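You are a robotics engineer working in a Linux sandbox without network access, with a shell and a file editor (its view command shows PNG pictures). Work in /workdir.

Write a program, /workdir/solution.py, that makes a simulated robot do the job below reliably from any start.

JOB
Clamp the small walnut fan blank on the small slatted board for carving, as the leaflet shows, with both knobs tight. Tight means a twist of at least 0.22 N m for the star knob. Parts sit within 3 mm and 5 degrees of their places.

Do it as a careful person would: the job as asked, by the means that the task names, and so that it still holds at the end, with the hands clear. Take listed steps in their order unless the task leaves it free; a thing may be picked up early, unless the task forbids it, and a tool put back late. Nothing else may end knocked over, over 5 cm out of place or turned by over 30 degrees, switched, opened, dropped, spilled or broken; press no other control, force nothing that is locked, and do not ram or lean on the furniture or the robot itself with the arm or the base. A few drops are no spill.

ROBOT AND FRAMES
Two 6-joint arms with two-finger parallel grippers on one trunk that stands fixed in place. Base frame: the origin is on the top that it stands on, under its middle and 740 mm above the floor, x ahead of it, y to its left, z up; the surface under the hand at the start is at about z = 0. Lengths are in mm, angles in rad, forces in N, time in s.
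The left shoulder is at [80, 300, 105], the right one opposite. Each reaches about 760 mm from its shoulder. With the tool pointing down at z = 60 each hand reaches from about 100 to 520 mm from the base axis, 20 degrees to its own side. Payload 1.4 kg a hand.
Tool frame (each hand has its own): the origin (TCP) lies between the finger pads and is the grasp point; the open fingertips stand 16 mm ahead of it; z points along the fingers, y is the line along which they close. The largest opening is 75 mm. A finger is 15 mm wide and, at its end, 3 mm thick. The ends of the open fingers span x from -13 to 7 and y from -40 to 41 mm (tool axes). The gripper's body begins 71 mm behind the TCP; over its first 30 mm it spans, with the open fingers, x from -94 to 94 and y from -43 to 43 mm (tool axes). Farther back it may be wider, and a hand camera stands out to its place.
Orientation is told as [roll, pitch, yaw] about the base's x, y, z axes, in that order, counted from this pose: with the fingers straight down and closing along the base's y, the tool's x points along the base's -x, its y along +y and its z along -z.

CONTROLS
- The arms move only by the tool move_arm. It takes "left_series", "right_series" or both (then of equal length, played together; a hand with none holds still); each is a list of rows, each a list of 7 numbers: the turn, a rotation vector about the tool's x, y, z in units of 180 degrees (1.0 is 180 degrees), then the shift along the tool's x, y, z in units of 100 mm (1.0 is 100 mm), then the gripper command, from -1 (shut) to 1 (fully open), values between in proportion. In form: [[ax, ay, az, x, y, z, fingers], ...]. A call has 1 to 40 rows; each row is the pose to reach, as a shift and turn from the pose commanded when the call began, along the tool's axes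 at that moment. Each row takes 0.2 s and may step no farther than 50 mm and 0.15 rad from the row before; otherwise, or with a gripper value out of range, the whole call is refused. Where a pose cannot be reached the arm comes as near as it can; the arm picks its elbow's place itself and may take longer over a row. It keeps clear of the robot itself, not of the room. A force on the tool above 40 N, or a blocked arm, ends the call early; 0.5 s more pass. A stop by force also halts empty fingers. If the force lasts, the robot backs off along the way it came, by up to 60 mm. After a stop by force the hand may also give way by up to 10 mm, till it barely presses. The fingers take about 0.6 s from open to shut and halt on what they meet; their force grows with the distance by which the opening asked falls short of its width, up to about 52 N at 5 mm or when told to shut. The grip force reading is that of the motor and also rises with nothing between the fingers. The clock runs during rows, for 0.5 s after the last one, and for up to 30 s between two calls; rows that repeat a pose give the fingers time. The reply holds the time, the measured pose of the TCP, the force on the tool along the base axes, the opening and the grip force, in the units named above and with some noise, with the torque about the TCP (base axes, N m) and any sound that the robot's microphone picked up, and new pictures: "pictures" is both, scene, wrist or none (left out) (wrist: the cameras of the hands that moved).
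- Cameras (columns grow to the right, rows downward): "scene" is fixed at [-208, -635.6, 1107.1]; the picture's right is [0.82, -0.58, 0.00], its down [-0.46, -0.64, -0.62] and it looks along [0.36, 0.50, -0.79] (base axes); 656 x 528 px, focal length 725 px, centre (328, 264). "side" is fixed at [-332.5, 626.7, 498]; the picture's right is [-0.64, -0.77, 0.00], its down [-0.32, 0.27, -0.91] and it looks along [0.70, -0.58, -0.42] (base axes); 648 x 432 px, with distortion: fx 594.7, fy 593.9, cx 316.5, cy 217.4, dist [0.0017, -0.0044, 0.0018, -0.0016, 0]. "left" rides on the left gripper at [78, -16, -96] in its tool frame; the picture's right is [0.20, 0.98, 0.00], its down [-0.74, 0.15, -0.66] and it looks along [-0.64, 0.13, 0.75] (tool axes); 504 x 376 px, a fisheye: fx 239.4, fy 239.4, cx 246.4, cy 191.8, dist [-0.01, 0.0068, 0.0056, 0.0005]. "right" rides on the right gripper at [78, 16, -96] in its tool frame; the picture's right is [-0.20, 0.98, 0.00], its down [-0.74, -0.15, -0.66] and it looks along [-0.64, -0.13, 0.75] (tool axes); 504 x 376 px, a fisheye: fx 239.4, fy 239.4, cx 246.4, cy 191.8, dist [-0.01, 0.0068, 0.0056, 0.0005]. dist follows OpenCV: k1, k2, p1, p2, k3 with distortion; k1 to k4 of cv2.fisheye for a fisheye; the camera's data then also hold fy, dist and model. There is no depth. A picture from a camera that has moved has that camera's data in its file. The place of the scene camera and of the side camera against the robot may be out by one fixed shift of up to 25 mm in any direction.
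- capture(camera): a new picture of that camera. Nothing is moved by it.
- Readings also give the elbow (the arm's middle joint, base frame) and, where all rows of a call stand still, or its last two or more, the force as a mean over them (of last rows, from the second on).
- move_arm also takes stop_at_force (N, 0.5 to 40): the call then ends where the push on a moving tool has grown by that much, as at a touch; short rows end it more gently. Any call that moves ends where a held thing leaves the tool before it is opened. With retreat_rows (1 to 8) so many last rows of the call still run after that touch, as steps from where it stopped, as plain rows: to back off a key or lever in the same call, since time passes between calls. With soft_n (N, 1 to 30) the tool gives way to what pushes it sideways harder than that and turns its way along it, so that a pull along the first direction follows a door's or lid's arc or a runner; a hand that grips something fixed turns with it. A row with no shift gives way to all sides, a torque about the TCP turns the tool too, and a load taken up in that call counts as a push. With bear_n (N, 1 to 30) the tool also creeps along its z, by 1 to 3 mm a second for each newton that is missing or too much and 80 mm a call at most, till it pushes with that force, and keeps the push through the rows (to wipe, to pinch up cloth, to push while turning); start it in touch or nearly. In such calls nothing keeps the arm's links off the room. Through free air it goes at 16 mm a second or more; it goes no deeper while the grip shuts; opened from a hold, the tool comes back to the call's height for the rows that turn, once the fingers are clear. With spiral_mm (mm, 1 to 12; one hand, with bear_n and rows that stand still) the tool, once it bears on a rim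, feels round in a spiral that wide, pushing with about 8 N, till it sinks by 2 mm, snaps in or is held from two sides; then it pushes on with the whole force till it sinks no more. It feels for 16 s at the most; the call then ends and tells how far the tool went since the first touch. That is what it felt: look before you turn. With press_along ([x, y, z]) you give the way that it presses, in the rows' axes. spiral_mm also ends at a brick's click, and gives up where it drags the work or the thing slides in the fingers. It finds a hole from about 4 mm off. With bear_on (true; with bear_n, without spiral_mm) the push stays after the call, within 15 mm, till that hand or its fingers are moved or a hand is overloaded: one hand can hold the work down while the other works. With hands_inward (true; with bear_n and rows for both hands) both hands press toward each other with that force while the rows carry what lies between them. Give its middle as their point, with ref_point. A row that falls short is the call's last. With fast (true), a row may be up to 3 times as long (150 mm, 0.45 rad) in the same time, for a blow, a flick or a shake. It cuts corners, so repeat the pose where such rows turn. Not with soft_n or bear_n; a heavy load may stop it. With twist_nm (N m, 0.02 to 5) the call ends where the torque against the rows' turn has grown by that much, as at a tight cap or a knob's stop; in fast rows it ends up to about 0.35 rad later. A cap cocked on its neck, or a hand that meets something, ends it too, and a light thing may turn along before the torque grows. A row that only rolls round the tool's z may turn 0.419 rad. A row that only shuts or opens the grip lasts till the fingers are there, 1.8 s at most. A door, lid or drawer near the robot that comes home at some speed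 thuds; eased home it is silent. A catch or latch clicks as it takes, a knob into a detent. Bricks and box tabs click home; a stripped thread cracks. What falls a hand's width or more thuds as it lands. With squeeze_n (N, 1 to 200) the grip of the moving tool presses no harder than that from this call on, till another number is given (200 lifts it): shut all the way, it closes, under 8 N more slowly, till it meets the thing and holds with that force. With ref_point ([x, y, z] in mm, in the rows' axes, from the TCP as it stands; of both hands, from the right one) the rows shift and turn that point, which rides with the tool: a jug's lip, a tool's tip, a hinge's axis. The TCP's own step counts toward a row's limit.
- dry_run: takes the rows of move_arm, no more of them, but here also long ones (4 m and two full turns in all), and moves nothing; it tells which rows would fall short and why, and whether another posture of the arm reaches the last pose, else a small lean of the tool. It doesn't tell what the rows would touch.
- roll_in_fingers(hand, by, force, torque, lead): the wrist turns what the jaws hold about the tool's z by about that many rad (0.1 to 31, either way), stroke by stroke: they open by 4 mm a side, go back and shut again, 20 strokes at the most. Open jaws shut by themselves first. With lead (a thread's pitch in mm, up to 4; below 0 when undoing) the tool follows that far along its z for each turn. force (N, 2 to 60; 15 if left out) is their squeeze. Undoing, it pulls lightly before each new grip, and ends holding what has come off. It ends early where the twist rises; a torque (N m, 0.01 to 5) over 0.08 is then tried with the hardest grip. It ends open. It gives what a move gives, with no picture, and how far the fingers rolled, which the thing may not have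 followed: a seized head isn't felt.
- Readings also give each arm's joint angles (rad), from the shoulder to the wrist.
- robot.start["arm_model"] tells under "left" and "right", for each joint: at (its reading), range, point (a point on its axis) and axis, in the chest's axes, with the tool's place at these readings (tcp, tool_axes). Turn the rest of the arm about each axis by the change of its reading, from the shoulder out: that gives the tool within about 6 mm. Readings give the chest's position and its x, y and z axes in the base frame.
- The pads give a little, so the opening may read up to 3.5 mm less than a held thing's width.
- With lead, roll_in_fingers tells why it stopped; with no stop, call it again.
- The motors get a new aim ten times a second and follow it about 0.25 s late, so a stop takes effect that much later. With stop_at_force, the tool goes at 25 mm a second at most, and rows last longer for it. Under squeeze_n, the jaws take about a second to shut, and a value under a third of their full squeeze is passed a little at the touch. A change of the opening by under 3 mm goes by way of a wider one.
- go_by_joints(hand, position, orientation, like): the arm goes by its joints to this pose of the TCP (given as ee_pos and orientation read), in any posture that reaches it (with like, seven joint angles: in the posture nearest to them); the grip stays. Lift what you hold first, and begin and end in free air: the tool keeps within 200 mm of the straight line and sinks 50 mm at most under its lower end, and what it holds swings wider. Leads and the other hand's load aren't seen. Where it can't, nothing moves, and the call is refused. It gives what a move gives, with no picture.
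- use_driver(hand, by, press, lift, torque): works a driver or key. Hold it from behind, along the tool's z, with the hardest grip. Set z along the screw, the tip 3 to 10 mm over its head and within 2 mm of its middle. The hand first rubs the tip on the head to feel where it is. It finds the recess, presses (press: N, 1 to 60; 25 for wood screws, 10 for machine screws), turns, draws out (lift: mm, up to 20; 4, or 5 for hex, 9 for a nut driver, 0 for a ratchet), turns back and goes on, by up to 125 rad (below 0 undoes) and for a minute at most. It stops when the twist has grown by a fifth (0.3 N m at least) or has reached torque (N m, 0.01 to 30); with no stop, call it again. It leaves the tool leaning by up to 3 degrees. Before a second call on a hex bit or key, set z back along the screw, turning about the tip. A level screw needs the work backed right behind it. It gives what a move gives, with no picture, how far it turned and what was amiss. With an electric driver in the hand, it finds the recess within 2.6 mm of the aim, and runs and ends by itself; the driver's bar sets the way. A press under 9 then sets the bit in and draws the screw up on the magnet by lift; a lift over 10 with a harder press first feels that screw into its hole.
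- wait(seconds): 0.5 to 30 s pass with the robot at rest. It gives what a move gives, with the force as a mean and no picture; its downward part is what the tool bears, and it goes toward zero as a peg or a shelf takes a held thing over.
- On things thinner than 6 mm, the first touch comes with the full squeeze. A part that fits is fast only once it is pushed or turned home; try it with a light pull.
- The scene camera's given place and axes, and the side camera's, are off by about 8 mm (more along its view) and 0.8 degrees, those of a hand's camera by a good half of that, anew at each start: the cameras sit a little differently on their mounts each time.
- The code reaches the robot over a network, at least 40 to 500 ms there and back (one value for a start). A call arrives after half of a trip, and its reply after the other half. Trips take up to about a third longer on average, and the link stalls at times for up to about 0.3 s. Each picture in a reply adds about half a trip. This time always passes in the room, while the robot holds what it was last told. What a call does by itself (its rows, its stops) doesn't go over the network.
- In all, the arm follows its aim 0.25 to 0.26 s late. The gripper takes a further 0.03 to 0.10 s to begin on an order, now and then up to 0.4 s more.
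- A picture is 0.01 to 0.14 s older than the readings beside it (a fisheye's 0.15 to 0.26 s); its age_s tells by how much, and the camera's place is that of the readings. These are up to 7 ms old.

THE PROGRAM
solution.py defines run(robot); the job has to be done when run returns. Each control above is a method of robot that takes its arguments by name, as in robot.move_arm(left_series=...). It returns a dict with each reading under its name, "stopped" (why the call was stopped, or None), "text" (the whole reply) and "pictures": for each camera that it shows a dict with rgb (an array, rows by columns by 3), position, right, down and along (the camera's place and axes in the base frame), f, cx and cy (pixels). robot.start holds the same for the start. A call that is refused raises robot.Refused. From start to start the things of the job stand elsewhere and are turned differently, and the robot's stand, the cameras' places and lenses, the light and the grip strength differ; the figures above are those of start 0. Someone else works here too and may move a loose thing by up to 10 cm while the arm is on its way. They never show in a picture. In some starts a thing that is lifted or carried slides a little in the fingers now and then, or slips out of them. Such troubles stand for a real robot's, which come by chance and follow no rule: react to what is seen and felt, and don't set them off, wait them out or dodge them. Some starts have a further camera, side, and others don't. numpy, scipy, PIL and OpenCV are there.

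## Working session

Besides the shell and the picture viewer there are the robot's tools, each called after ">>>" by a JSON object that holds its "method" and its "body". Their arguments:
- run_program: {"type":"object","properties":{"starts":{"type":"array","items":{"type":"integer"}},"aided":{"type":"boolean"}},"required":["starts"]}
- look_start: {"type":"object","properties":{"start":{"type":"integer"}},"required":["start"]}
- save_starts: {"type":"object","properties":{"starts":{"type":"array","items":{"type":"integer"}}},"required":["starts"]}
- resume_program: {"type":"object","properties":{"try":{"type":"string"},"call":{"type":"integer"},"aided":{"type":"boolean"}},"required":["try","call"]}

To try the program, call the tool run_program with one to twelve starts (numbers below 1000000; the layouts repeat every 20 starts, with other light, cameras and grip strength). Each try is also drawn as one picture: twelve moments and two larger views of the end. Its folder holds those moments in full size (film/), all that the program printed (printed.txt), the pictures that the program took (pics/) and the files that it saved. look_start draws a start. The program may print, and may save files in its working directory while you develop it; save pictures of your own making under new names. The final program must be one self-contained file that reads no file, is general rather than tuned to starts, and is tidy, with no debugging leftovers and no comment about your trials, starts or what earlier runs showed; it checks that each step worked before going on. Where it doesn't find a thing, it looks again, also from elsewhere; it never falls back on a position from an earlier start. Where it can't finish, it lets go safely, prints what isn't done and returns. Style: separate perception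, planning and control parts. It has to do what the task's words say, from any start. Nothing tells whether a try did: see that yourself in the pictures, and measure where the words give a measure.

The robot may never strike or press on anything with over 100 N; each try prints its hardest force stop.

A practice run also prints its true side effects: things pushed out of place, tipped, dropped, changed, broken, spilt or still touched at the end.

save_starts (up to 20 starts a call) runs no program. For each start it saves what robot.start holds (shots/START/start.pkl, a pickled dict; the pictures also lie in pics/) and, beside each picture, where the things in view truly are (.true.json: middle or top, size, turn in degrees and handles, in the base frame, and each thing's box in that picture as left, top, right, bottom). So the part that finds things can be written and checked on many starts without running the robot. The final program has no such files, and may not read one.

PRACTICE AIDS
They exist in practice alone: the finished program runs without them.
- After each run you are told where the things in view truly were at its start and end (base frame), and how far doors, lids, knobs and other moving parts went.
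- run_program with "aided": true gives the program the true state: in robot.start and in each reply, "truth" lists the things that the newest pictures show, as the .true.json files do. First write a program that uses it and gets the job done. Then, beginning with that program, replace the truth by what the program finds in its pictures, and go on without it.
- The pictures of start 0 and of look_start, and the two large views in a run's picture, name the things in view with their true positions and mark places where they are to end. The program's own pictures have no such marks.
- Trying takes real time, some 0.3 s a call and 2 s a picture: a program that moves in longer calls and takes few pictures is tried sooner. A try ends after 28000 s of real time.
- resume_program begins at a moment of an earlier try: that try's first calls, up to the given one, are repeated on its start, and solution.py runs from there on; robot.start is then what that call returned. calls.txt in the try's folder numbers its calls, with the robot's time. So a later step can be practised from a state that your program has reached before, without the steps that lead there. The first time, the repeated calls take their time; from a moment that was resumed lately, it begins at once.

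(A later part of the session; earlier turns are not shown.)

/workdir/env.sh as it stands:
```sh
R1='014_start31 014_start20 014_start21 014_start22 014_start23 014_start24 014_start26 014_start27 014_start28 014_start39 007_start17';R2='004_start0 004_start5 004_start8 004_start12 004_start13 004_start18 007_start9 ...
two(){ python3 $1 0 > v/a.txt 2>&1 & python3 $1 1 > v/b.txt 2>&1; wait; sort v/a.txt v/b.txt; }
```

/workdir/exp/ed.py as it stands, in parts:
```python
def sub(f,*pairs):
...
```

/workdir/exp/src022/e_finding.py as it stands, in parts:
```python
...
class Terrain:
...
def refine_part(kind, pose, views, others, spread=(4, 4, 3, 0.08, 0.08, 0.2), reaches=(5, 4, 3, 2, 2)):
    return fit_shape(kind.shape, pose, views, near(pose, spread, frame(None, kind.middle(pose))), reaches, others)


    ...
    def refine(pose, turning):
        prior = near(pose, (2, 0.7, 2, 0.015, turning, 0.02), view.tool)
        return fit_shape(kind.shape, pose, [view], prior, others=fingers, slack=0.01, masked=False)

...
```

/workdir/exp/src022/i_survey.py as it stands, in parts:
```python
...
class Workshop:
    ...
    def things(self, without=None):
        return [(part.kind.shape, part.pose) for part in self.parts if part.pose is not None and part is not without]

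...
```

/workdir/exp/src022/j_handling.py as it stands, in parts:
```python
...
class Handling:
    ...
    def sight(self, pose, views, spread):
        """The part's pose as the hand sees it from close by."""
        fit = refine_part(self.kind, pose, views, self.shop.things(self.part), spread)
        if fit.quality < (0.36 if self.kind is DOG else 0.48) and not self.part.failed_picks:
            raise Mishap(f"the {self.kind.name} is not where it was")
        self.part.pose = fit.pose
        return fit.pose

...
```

```bash
cd /workdir && . ./env.sh && PYTHONPATH=exp python3 - <<'EOF'
from ed import sub
sub('src/j_handling.py','''        fit = refine_part(self.kind, pose, views, self.shop.things(self.part), spread)
        if fit.quality < (0.36''','''        refine = partial(refine_part, self.kind, pose, views, self.shop.things(self.part), spread)
        close, farther = refine(), refine((10, 7, 5, 3, 2, 2))
        fit = farther if farther.quality > close.quality + 0.2 else close
        if fit.quality < (0.36''')
EOF
python3 build.py && wc solution.py && python3 -c "import solution" && python3 -m pyflakes solution.py 2>&1 | head; grep -n "open(\|pickle\|/workdir" solution.py; rm -rf exp/src029; cp -r src exp/src029; cp solution.py exp/solution029.py
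```

```text
built ok
  2501  14057 118947 solution.py
python3.13: No module named pyflakes
```

>>> {"method": "run_program", "body": {"starts": [500,501,502,503,504,505,506,507]}}

```text
start 500: the program ran to its end; ended at 1086 s after 675 calls; force stops 0; side effects: none; picture: runs/029_start500/film.png
truly, at the start (base frame, mm): small slatted board middle [350.0, 30.0, 34.0], turned -90.0 degrees; small walnut fan blank middle [398.0, 320.0, 20.0], turned -90.0 degrees; pine bench dog middle [247.0, 252.0, 19.0], turned 138.0 degrees; pine bench dog middle [194.0, 375.0, 19.0], turned -38.0 degrees; pine bench dog middle [216.0, 134.0, 19.0], turned -46.0 degrees; hold-down clamp middle [400.0, -305.0, 20.0], turned 156.0 degrees; hold-down clamp middle [202.0, -174.0, 8.0], turned 168.0 degrees; star knob middle [233.0, -318.0, 13.0], turned 64.0 degrees; star knob middle [382.0, -228.0, 22.0], turned -114.0 degrees; blank board middle [360.0, 320.0, 14.0], turned -90.0 degrees; clamp board middle [353.0, -259.0, 16.0], turned -92.0 degrees; green t-shirt middle [408.0, -460.0, 44.0], its own corners (two of the hem, then the upper outer ends) [[400.0, -366.0, 3.0], [427.0, -470.0, 2.0], [279.0, -379.0, 12.0], [467.0, -391.0, 1.0]], the middle of its top edge [376.0, -570.0, 4.0], 12% lying open; blue duster middle [284.0, 524.0, 15.0], its own corners [[260.0, 517.0, 6.0], [215.0, 492.0, 1.0], [394.0, 495.0, 1.0], [390.0, 620.0, 1.0]], 35% lying open; yellow duster middle [601.0, 471.0, 17.0], its own corners [[516.0, 501.0, 1.0], [499.0, 463.0, 1.0], [676.0, 467.0, 1.0], [649.0, 538.0, 3.0]], 29% lying open; clamping leaflet middle [600.0, 76.0, 133.0], turned -89.0 degrees
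truly, at the end (base frame, mm): small slatted board middle [350.0, 31.0, 34.0], turned -90.0 degrees; small walnut fan blank middle [346.0, 30.0, 38.0], turned -90.0 degrees; pine bench dog middle [384.0, -39.0, 28.0], turned -133.0 degrees; pine bench dog middle [408.0, 31.0, 28.0], turned 104.0 degrees; pine bench dog middle [385.0, 100.0, 28.0], turned 20.0 degrees; hold-down clamp middle [327.0, 138.0, 44.0], turned -89.0 degrees; hold-down clamp middle [326.0, -77.0, 44.0], turned 92.0 degrees; star knob middle [327.0, -82.0, 74.0], turned 50.0 degrees; star knob middle [327.0, 144.0, 74.0], turned 57.0 degrees; green t-shirt middle [408.0, -460.0, 44.0], its own corners (two of the hem, then the upper outer ends) [[400.0, -366.0, 3.0], [427.0, -470.0, 2.0], [279.0, -379.0, 12.0], [467.0, -391.0, 1.0]], the middle of its top edge [376.0, -570.0, 4.0], 12% lying open; blank board middle [360.0, 320.0, 14.0], turned -90.0 degrees; blue duster middle [284.0, 524.0, 15.0], its own corners [[260.0, 517.0, 6.0], [215.0, 492.0, 1.0], [394.0, 495.0, 1.0], [390.0, 620.0, 1.0]], 35% lying open; clamp board middle [353.0, -259.0, 16.0], turned -92.0 degrees; yellow duster middle [601.0, 471.0, 17.0], its own corners [[516.0, 501.0, 1.0], [499.0, 463.0, 1.0], [676.0, 467.0, 1.0], [649.0, 538.0, 3.0]], 29% lying open
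The blank is clamped and both knobs are tight.

start 501: the program ran to its end; ended at 1125 s after 680 calls; force stops 0; side effects: none; picture: runs/029_start501/film.png
truly, at the start (base frame, mm): small slatted board middle [350.0, 180.0, 34.0], turned -90.0 degrees; small walnut fan blank middle [495.0, 493.0, 18.0], turned -166.0 degrees; pine bench dog middle [251.0, 577.0, 19.0], turned 89.0 degrees; pine bench dog middle [196.0, 499.0, 19.0], turned -65.0 degrees; pine bench dog middle [469.0, 195.0, 19.0], turned -39.0 degrees; hold-down clamp middle [215.0, 83.0, 8.0], turned 49.0 degrees; hold-down clamp middle [210.0, -115.0, 8.0], turned -59.0 degrees; star knob middle [466.0, -66.0, 13.0], turned -97.0 degrees; star knob middle [428.0, -135.0, 14.0], turned -130.0 degrees; green t-shirt middle [408.0, -310.0, 43.0], its own corners (two of the hem, then the upper outer ends) [[400.0, -216.0, 3.0], [427.0, -320.0, 2.0], [278.0, -230.0, 12.0], [467.0, -241.0, 1.0]], the middle of its top edge [376.0, -420.0, 4.0], 12% lying open; blank board middle [361.0, 477.0, 14.0], turned -89.0 degrees; clamp board middle [336.0, -105.0, 16.0], turned -84.0 degrees; clamping leaflet middle [605.0, 180.0, 133.0], turned -90.0 degrees; yellow duster middle [606.0, 621.0, 18.0], its own corners [[516.0, 651.0, 1.0], [503.0, 599.0, 1.0], [708.0, 597.0, 1.0], [640.0, 694.0, 4.0]], 32% lying open; blue duster middle [284.0, 674.0, 15.0], its own corners [[260.0, 667.0, 6.0], [215.0, 642.0, 1.0], [394.0, 645.0, 1.0], [390.0, 770.0, 1.0]], 35% lying open
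truly, at the end (base frame, mm): small slatted board middle [350.0, 180.0, 34.0], turned -90.0 degrees; small walnut fan blank middle [347.0, 180.0, 38.0], turned -90.0 degrees; pine bench dog middle [409.0, 180.0, 28.0], turned 46.0 degrees; pine bench dog middle [385.0, 250.0, 28.0], turned 39.0 degrees; pine bench dog middle [385.0, 110.0, 28.0], turned -60.0 degrees; hold-down clamp middle [328.0, 288.0, 44.0], turned -90.0 degrees; hold-down clamp middle [327.0, 73.0, 44.0], turned 90.0 degrees; star knob middle [328.0, 293.0, 74.0], turned 165.0 degrees; star knob middle [327.0, 67.0, 74.0], turned -144.0 degrees; green t-shirt middle [408.0, -309.0, 43.0], its own corners (two of the hem, then the upper outer ends) [[400.0, -216.0, 3.0], [427.0, -320.0, 2.0], [278.0, -230.0, 12.0], [467.0, -241.0, 1.0]], the middle of its top edge [376.0, -420.0, 4.0], 12% lying open; blank board middle [361.0, 477.0, 14.0], turned -89.0 degrees; blue duster middle [284.0, 674.0, 15.0], its own corners [[260.0, 667.0, 6.0], [215.0, 642.0, 1.0], [394.0, 645.0, 1.0], [390.0, 770.0, 1.0]], 34% lying open; clamp board middle [336.0, -105.0, 16.0], turned -84.0 degrees; clamping leaflet middle [605.0, 180.0, 133.0], turned -90.0 degrees
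truly, parts that move: mailer left front ear turns from 90 (shut) to 0 (open) degrees: -0 at the start, -0 to -0 on the way, -0 at the end
The blank is clamped and both knobs are tight.

start 502: the program ran to its end; ended at 1097 s after 629 calls; force stops 0; side effects: none; picture: runs/029_start502/film.png
truly, at the start (base frame, mm): small slatted board middle [360.0, 128.0, 34.0], turned -86.0 degrees; small walnut fan blank middle [428.0, 477.0, 20.0], turned 168.0 degrees; pine bench dog middle [207.0, 373.0, 19.0], turned 63.0 degrees; pine bench dog middle [273.0, 538.0, 28.0], turned 34.0 degrees; pine bench dog middle [202.0, 482.0, 19.0], turned -118.0 degrees; hold-down clamp middle [214.0, -217.0, 8.0], turned -96.0 degrees; hold-down clamp middle [284.0, -186.0, 26.0], turned 90.0 degrees; star knob middle [350.0, -191.0, 22.0], turned 0.0 degrees; star knob middle [215.0, -54.0, 13.0], turned 33.0 degrees; blue duster middle [284.0, 624.0, 15.0], its own corners [[260.0, 617.0, 6.0], [215.0, 592.0, 1.0], [394.0, 595.0, 1.0], [390.0, 720.0, 1.0]], 35% lying open; clamp board middle [340.0, -155.0, 16.0], turned -90.0 degrees; green t-shirt middle [408.0, -360.0, 44.0], its own corners (two of the hem, then the upper outer ends) [[400.0, -266.0, 3.0], [427.0, -370.0, 2.0], [279.0, -279.0, 12.0], [467.0, -291.0, 1.0]], the middle of its top edge [376.0, -470.0, 4.0], 12% lying open; blank board middle [363.0, 427.0, 14.0], turned -94.0 degrees; clamping leaflet middle [592.0, 75.0, 133.0], turned -95.0 degrees; yellow duster middle [601.0, 571.0, 17.0], its own corners [[516.0, 601.0, 1.0], [499.0, 563.0, 1.0], [676.0, 567.0, 1.0], [649.0, 638.0, 3.0]], 29% lying open
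truly, at the end (base frame, mm): small slatted board middle [360.0, 128.0, 34.0], turned -86.0 degrees; small walnut fan blank middle [356.0, 128.0, 38.0], turned -86.0 degrees; pine bench dog middle [399.0, 61.0, 28.0], turned -162.0 degrees; pine bench dog middle [389.0, 200.0, 28.0], turned -45.0 degrees; pine bench dog middle [418.0, 132.0, 28.0], turned 17.0 degrees; hold-down clamp middle [330.0, 234.0, 44.0], turned -88.0 degrees; hold-down clamp middle [344.0, 19.0, 44.0], turned 94.0 degrees; star knob middle [344.0, 14.0, 74.0], turned -124.0 degrees; star knob middle [330.0, 239.0, 74.0], turned -112.0 degrees; green t-shirt middle [408.0, -360.0, 44.0], its own corners (two of the hem, then the upper outer ends) [[400.0, -266.0, 3.0], [427.0, -370.0, 2.0], [279.0, -279.0, 12.0], [467.0, -291.0, 1.0]], the middle of its top edge [376.0, -470.0, 4.0], 12% lying open; blank board middle [363.0, 427.0, 14.0], turned -94.0 degrees; blue duster middle [284.0, 624.0, 15.0], its own corners [[260.0, 617.0, 6.0], [215.0, 592.0, 1.0], [394.0, 595.0, 1.0], [390.0, 720.0, 1.0]], 35% lying open; clamp board middle [340.0, -155.0, 16.0], turned -90.0 degrees
Setback: the fan blank is not between the fingers as it should be
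The blank is clamped and both knobs are tight.

start 503: the program ran to its end; ended at 1415 s after 794 calls; force stops 0; side effects: none; picture: runs/029_start503/film.png
truly, at the start (base frame, mm): small slatted board middle [350.0, -70.0, 34.0], turned -90.0 degrees; small walnut fan blank middle [419.0, 225.0, 20.0], turned 171.0 degrees; pine bench dog middle [246.0, 208.0, 19.0], turned -160.0 degrees; pine bench dog middle [207.0, 17.0, 19.0], turned -65.0 degrees; pine bench dog middle [252.0, 282.0, 19.0], turned -122.0 degrees; hold-down clamp middle [457.0, -358.0, 11.0], turned -72.0 degrees; hold-down clamp middle [209.0, -450.0, 8.0], turned -158.0 degrees; star knob middle [193.0, -340.0, 13.0], turned 42.0 degrees; star knob middle [320.0, -320.0, 22.0], turned -72.0 degrees; clamp board middle [340.0, -355.0, 16.0], turned -90.0 degrees; blank board middle [360.0, 220.0, 14.0], turned -90.0 degrees; blue duster middle [284.0, 424.0, 15.0], its own corners [[260.0, 417.0, 6.0], [215.0, 392.0, 1.0], [394.0, 395.0, 1.0], [390.0, 520.0, 1.0]], 35% lying open; yellow duster middle [601.0, 371.0, 17.0], its own corners [[516.0, 401.0, 1.0], [499.0, 363.0, 1.0], [676.0, 367.0, 1.0], [649.0, 438.0, 3.0]], 29% lying open; clamping leaflet middle [578.0, -89.0, 133.0], turned -90.0 degrees; green t-shirt middle [408.0, -560.0, 44.0], its own corners (two of the hem, then the upper outer ends) [[400.0, -466.0, 3.0], [427.0, -570.0, 2.0], [279.0, -479.0, 12.0], [467.0, -491.0, 1.0]], the middle of its top edge [376.0, -670.0, 4.0], 12% lying open; folded green t-shirt middle [474.0, -484.0, -271.0], turned -89.0 degrees
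truly, at the end (base frame, mm): small slatted board middle [352.0, -69.0, 34.0], turned -91.0 degrees; small walnut fan blank middle [348.0, -69.0, 38.0], turned -91.0 degrees; pine bench dog middle [388.0, 0.0, 28.0], turned 43.0 degrees; pine bench dog middle [385.0, -140.0, 28.0], turned 103.0 degrees; pine bench dog middle [410.0, -71.0, 28.0], turned 74.0 degrees; hold-down clamp middle [331.0, 39.0, 44.0], turned -91.0 degrees; hold-down clamp middle [326.0, -176.0, 44.0], turned 89.0 degrees; star knob middle [330.0, 44.0, 74.0], turned -120.0 degrees; star knob middle [327.0, -182.0, 74.0], turned 164.0 degrees; blue duster middle [284.0, 424.0, 15.0], its own corners [[260.0, 417.0, 6.0], [215.0, 392.0, 1.0], [394.0, 395.0, 1.0], [390.0, 520.0, 1.0]], 35% lying open; clamp board middle [340.0, -355.0, 16.0], turned -90.0 degrees; green t-shirt middle [408.0, -560.0, 44.0], its own corners (two of the hem, then the upper outer ends) [[400.0, -466.0, 3.0], [427.0, -570.0, 2.0], [279.0, -479.0, 12.0], [467.0, -491.0, 1.0]], the middle of its top edge [376.0, -670.0, 4.0], 12% lying open; blank board middle [360.0, 220.0, 14.0], turned -90.0 degrees; yellow duster middle [601.0, 371.0, 17.0], its own corners [[516.0, 401.0, 1.0], [499.0, 363.0, 1.0], [676.0, 367.0, 1.0], [649.0, 438.0, 3.0]], 29% lying open
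Setback: stopped in row 11 (right hand): the held thing left the tool; the commanded pose is now the measured one
Setback: the bench dog is not between the fingers as it should be
Setback: the star knob is not where it was
The blank is clamped and both knobs are tight.

start 504: the program ran to its end; ended at 1084 s after 647 calls; force stops 0; side effects: none; picture: runs/029_start504/film.png
truly, at the start (base frame, mm): small slatted board middle [350.0, -70.0, 34.0], turned -90.0 degrees; small walnut fan blank middle [397.0, 235.0, 20.0], turned -90.0 degrees; pine bench dog middle [290.0, 174.0, 29.0], turned 106.0 degrees; pine bench dog middle [223.0, 3.0, 19.0], turned 140.0 degrees; pine bench dog middle [243.0, 240.0, 19.0], turned 131.0 degrees; hold-down clamp middle [425.0, -418.0, 13.0], turned -2.0 degrees; hold-down clamp middle [199.0, -382.0, 8.0], turned 177.0 degrees; star knob middle [475.0, -323.0, 13.0], turned 49.0 degrees; star knob middle [214.0, -459.0, 13.0], turned 153.0 degrees; blank board middle [359.0, 235.0, 14.0], turned -90.0 degrees; clamp board middle [340.0, -355.0, 16.0], turned -90.0 degrees; blue duster middle [284.0, 424.0, 15.0], its own corners [[260.0, 417.0, 6.0], [215.0, 392.0, 1.0], [394.0, 395.0, 1.0], [390.0, 520.0, 1.0]], 35% lying open; yellow duster middle [601.0, 371.0, 17.0], its own corners [[516.0, 401.0, 1.0], [499.0, 363.0, 1.0], [676.0, 367.0, 1.0], [649.0, 438.0, 3.0]], 29% lying open; green t-shirt middle [408.0, -560.0, 44.0], its own corners (two of the hem, then the upper outer ends) [[400.0, -466.0, 3.0], [427.0, -570.0, 2.0], [279.0, -479.0, 12.0], [467.0, -491.0, 1.0]], the middle of its top edge [376.0, -670.0, 4.0], 12% lying open; clamping leaflet middle [582.0, -70.0, 133.0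], turned -90.0 degrees
truly, at the end (base frame, mm): small slatted board middle [350.0, -70.0, 34.0], turned -90.0 degrees; small walnut fan blank middle [346.0, -70.0, 38.0], turned -90.0 degrees; pine bench dog middle [385.0, 0.0, 28.0], turned 41.0 degrees; pine bench dog middle [384.0, -139.0, 28.0], turned 103.0 degrees; pine bench dog middle [408.0, -70.0, 28.0], turned -46.0 degrees; hold-down clamp middle [328.0, -177.0, 44.0], turned 90.0 degrees; hold-down clamp middle [326.0, 38.0, 44.0], turned -90.0 degrees; star knob middle [327.0, 43.0, 74.0], turned -100.0 degrees; star knob middle [327.0, -183.0, 74.0], turned 157.0 degrees; blue duster middle [284.0, 424.0, 15.0], its own corners [[260.0, 417.0, 6.0], [215.0, 392.0, 1.0], [394.0, 395.0, 1.0], [390.0, 520.0, 1.0]], 35% lying open; clamp board middle [340.0, -355.0, 16.0], turned -90.0 degrees; blank board middle [359.0, 235.0, 14.0], turned -90.0 degrees; green t-shirt middle [408.0, -560.0, 44.0], its own corners (two of the hem, then the upper outer ends) [[400.0, -466.0, 3.0], [427.0, -570.0, 2.0], [279.0, -479.0, 12.0], [467.0, -491.0, 1.0]], the middle of its top edge [376.0, -670.0, 4.0], 12% lying open; yellow duster middle [601.0, 371.0, 17.0], its own corners [[516.0, 401.0, 1.0], [499.0, 363.0, 1.0], [676.0, 367.0, 1.0], [649.0, 438.0, 3.0]], 29% lying open
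The blank is clamped and both knobs are tight.

start 505: the program ran to its end; ended at 1570 s after 791 calls; force stops 0; side effects: none; picture: runs/029_start505/film.png
truly, at the start (base frame, mm): small slatted board middle [350.0, 30.0, 34.0], turned -90.0 degrees; small walnut fan blank middle [398.0, 320.0, 20.0], turned -90.0 degrees; pine bench dog middle [171.0, 218.0, 12.0], turned 138.0 degrees; pine bench dog middle [217.0, 131.0, 19.0], turned -124.0 degrees; pine bench dog middle [214.0, 48.0, 19.0], turned -34.0 degrees; hold-down clamp middle [198.0, -194.0, 8.0], turned -151.0 degrees; hold-down clamp middle [472.0, -114.0, 8.0], turned 97.0 degrees; star knob middle [218.0, -307.0, 13.0], turned 161.0 degrees; star knob middle [401.0, -202.0, 22.0], turned -6.0 degrees; blank board middle [360.0, 320.0, 14.0], turned -90.0 degrees; clamp board middle [356.0, -254.0, 16.0], turned -86.0 degrees; green t-shirt middle [408.0, -460.0, 44.0], its own corners (two of the hem, then the upper outer ends) [[400.0, -366.0, 3.0], [427.0, -470.0, 2.0], [279.0, -379.0, 12.0], [467.0, -391.0, 1.0]], the middle of its top edge [376.0, -570.0, 4.0], 12% lying open; clamping leaflet middle [605.0, 156.0, 133.0], turned -91.0 degrees; blue duster middle [284.0, 524.0, 15.0], its own corners [[260.0, 517.0, 6.0], [215.0, 492.0, 1.0], [394.0, 495.0, 1.0], [390.0, 620.0, 1.0]], 35% lying open; yellow duster middle [601.0, 471.0, 17.0], its own corners [[516.0, 501.0, 1.0], [499.0, 463.0, 1.0], [676.0, 467.0, 1.0], [649.0, 538.0, 3.0]], 29% lying open; folded green t-shirt middle [474.0, -384.0, -271.0], turned -89.0 degrees
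truly, at the end (base frame, mm): small slatted board middle [350.0, 30.0, 34.0], turned -90.0 degrees; small walnut fan blank middle [346.0, 29.0, 38.0], turned -91.0 degrees; pine bench dog middle [384.0, -39.0, 28.0], turned 5.0 degrees; pine bench dog middle [385.0, 100.0, 28.0], turned 96.0 degrees; pine bench dog middle [409.0, 31.0, 28.0], turned 147.0 degrees; hold-down clamp middle [327.0, -76.0, 44.0], turned 90.0 degrees; hold-down clamp middle [328.0, 138.0, 44.0], turned -90.0 degrees; star knob middle [328.0, 144.0, 74.0], turned -138.0 degrees; star knob middle [326.0, -82.0, 74.0], turned -131.0 degrees; green t-shirt middle [408.0, -460.0, 44.0], its own corners (two of the hem, then the upper outer ends) [[400.0, -366.0, 3.0], [427.0, -470.0, 2.0], [279.0, -379.0, 12.0], [467.0, -391.0, 1.0]], the middle of its top edge [376.0, -570.0, 4.0], 12% lying open; blank board middle [360.0, 320.0, 14.0], turned -90.0 degrees; blue duster middle [284.0, 524.0, 15.0], its own corners [[260.0, 517.0, 6.0], [215.0, 492.0, 1.0], [394.0, 495.0, 1.0], [390.0, 620.0, 1.0]], 35% lying open; clamp board middle [356.0, -254.0, 16.0], turned -86.0 degrees; yellow duster middle [601.0, 471.0, 17.0], its own corners [[516.0, 501.0, 1.0], [499.0, 463.0, 1.0], [676.0, 467.0, 1.0], [649.0, 538.0, 3.0]], 29% lying open; clamping leaflet middle [605.0, 156.0, 133.0], turned -91.0 degrees
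Setback: the star knob is not between the fingers as it should be
The blank is clamped and both knobs are tight.

start 506: the program ran to its end; ended at 972 s after 631 calls; force stops 0; side effects: none; picture: runs/029_start506/film.png
truly, at the start (base frame, mm): small slatted board middle [300.0, -8.0, 34.0], turned 3.0 degrees; small walnut fan blank middle [400.0, 313.0, 20.0], turned -92.0 degrees; pine bench dog middle [217.0, 399.0, 19.0], turned -160.0 degrees; pine bench dog middle [223.0, 340.0, 19.0], turned 112.0 degrees; pine bench dog middle [198.0, 195.0, 19.0], turned -145.0 degrees; hold-down clamp middle [475.0, -216.0, 8.0], turned 24.0 degrees; hold-down clamp middle [383.0, -197.0, 17.0], turned 166.0 degrees; star knob middle [227.0, -164.0, 13.0], turned 172.0 degrees; star knob middle [231.0, -248.0, 13.0], turned -25.0 degrees; blank board middle [362.0, 314.0, 14.0], turned -92.0 degrees; clamp board middle [360.0, -242.0, 16.0], turned -81.0 degrees; green t-shirt middle [408.0, -460.0, 44.0], its own corners (two of the hem, then the upper outer ends) [[400.0, -366.0, 3.0], [427.0, -470.0, 2.0], [279.0, -379.0, 12.0], [467.0, -391.0, 1.0]], the middle of its top edge [376.0, -570.0, 4.0], 12% lying open; blue duster middle [284.0, 524.0, 15.0], its own corners [[260.0, 517.0, 6.0], [215.0, 492.0, 1.0], [394.0, 495.0, 1.0], [390.0, 620.0, 1.0]], 35% lying open; yellow duster middle [601.0, 471.0, 17.0], its own corners [[516.0, 501.0, 1.0], [499.0, 463.0, 1.0], [676.0, 467.0, 1.0], [649.0, 538.0, 3.0]], 29% lying open; clamping leaflet middle [589.0, 73.0, 133.0], turned -87.0 degrees
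truly, at the end (base frame, mm): small slatted board middle [300.0, -7.0, 34.0], turned 3.0 degrees; small walnut fan blank middle [301.0, -9.0, 38.0], turned 3.0 degrees; pine bench dog middle [228.0, 24.0, 28.0], turned 154.0 degrees; pine bench dog middle [368.0, 32.0, 28.0], turned 108.0 degrees; pine bench dog middle [297.0, 52.0, 28.0], turned -102.0 degrees; hold-down clamp middle [194.0, -35.0, 44.0], turned 4.0 degrees; hold-down clamp middle [408.0, -23.0, 44.0], turned -177.0 degrees; star knob middle [189.0, -36.0, 74.0], turned 141.0 degrees; star knob middle [414.0, -23.0, 74.0], turned -123.0 degrees; green t-shirt middle [408.0, -460.0, 44.0], its own corners (two of the hem, then the upper outer ends) [[400.0, -366.0, 3.0], [427.0, -470.0, 2.0], [279.0, -379.0, 12.0], [467.0, -391.0, 1.0]], the middle of its top edge [376.0, -570.0, 4.0], 12% lying open; blank board middle [362.0, 314.0, 14.0], turned -92.0 degrees; blue duster middle [284.0, 524.0, 15.0], its own corners [[260.0, 517.0, 6.0], [215.0, 492.0, 1.0], [394.0, 495.0, 1.0], [390.0, 620.0, 1.0]], 35% lying open; clamp board middle [360.0, -242.0, 16.0], turned -81.0 degrees; yellow duster middle [601.0, 471.0, 17.0], its own corners [[516.0, 501.0, 1.0], [499.0, 463.0, 1.0], [676.0, 467.0, 1.0], [649.0, 538.0, 3.0]], 29% lying open
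Setback: the star knob is not where it was
The blank is clamped and both knobs are tight.

start 507: the program ran to its end; ended at 942 s after 605 calls; force stops 0; side effects: none; picture: runs/029_start507/film.png
truly, at the start (base frame, mm): small slatted board middle [312.0, -162.0, 34.0], turned 178.0 degrees; small walnut fan blank middle [393.0, 107.0, 20.0], turned -92.0 degrees; pine bench dog middle [205.0, 130.0, 19.0], turned -95.0 degrees; pine bench dog middle [212.0, 55.0, 19.0], turned -57.0 degrees; pine bench dog middle [480.0, 156.0, 19.0], turned -22.0 degrees; hold-down clamp middle [219.0, -350.0, 8.0], turned -97.0 degrees; hold-down clamp middle [213.0, -433.0, 8.0], turned 24.0 degrees; star knob middle [417.0, -346.0, 13.0], turned 36.0 degrees; star knob middle [451.0, -478.0, 13.0], turned -83.0 degrees; blue duster middle [284.0, 324.0, 15.0], its own corners [[260.0, 317.0, 6.0], [215.0, 292.0, 1.0], [394.0, 295.0, 1.0], [390.0, 420.0, 1.0]], 35% lying open; clamp board middle [340.0, -455.0, 16.0], turned -90.0 degrees; blank board middle [355.0, 108.0, 14.0], turned -92.0 degrees; clamping leaflet middle [596.0, -176.0, 133.0], turned -89.0 degrees; yellow duster middle [601.0, 271.0, 17.0], its own corners [[516.0, 301.0, 1.0], [499.0, 263.0, 1.0], [676.0, 267.0, 1.0], [649.0, 338.0, 3.0]], 29% lying open; green t-shirt middle [408.0, -660.0, 44.0], its own corners (two of the hem, then the upper outer ends) [[400.0, -566.0, 3.0], [427.0, -670.0, 2.0], [279.0, -579.0, 12.0], [467.0, -591.0, 1.0]], the middle of its top edge [376.0, -770.0, 4.0], 12% lying open
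truly, at the end (base frame, mm): small slatted board middle [311.0, -161.0, 34.0], turned 177.0 degrees; small walnut fan blank middle [312.0, -159.0, 38.0], turned 177.0 degrees; pine bench dog middle [380.0, -199.0, 28.0], turned 103.0 degrees; pine bench dog middle [310.0, -220.0, 28.0], turned 74.0 degrees; pine bench dog middle [240.0, -193.0, 28.0], turned -115.0 degrees; hold-down clamp middle [420.0, -143.0, 44.0], turned 178.0 degrees; hold-down clamp middle [205.0, -134.0, 44.0], turned -3.0 degrees; star knob middle [200.0, -133.0, 74.0], turned -60.0 degrees; star knob middle [425.0, -144.0, 74.0], turned -144.0 degrees; blue duster middle [284.0, 324.0, 15.0], its own corners [[260.0, 317.0, 6.0], [215.0, 292.0, 1.0], [394.0, 295.0, 1.0], [390.0, 420.0, 1.0]], 35% lying open; clamp board middle [340.0, -455.0, 16.0], turned -90.0 degrees; green t-shirt middle [408.0, -660.0, 44.0], its own corners (two of the hem, then the upper outer ends) [[400.0, -566.0, 3.0], [427.0, -670.0, 2.0], [279.0, -579.0, 12.0], [467.0, -591.0, 1.0]], the middle of its top edge [376.0, -770.0, 4.0], 12% lying open; blank board middle [355.0, 108.0, 14.0], turned -92.0 degrees; clamping leaflet middle [596.0, -176.0, 133.0], turned -89.0 degrees; yellow duster middle [601.0, 271.0, 17.0], its own corners [[516.0, 301.0, 1.0], [499.0, 263.0, 1.0], [676.0, 267.0, 1.0], [649.0, 338.0, 3.0]], 29% lying open
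Setback: the bench dog is not where it was
The blank is clamped and both knobs are tight.
```

```bash
cd /workdir; ls runs/029_start500 runs/029_start500/film | head -40; tail -5 runs/029_start500/calls.txt
```

```text
runs/029_start500:
calls.txt
film
film.png
pics
printed.txt
solution.py

runs/029_start500/film:
00_0s.png
01_36s.png
02_62s.png
03_101s.png
04_182s.png
05_254s.png
06_320s.png
07_466s.png
08_647s.png
09_844s.png
10_937s.png
11_1086s.png
671 1077.8 s move_arm
672 1078.9 s wait
673 1078.9 s capture
674 1084.9 s move_arm
675 1086.5 s move_arm
```

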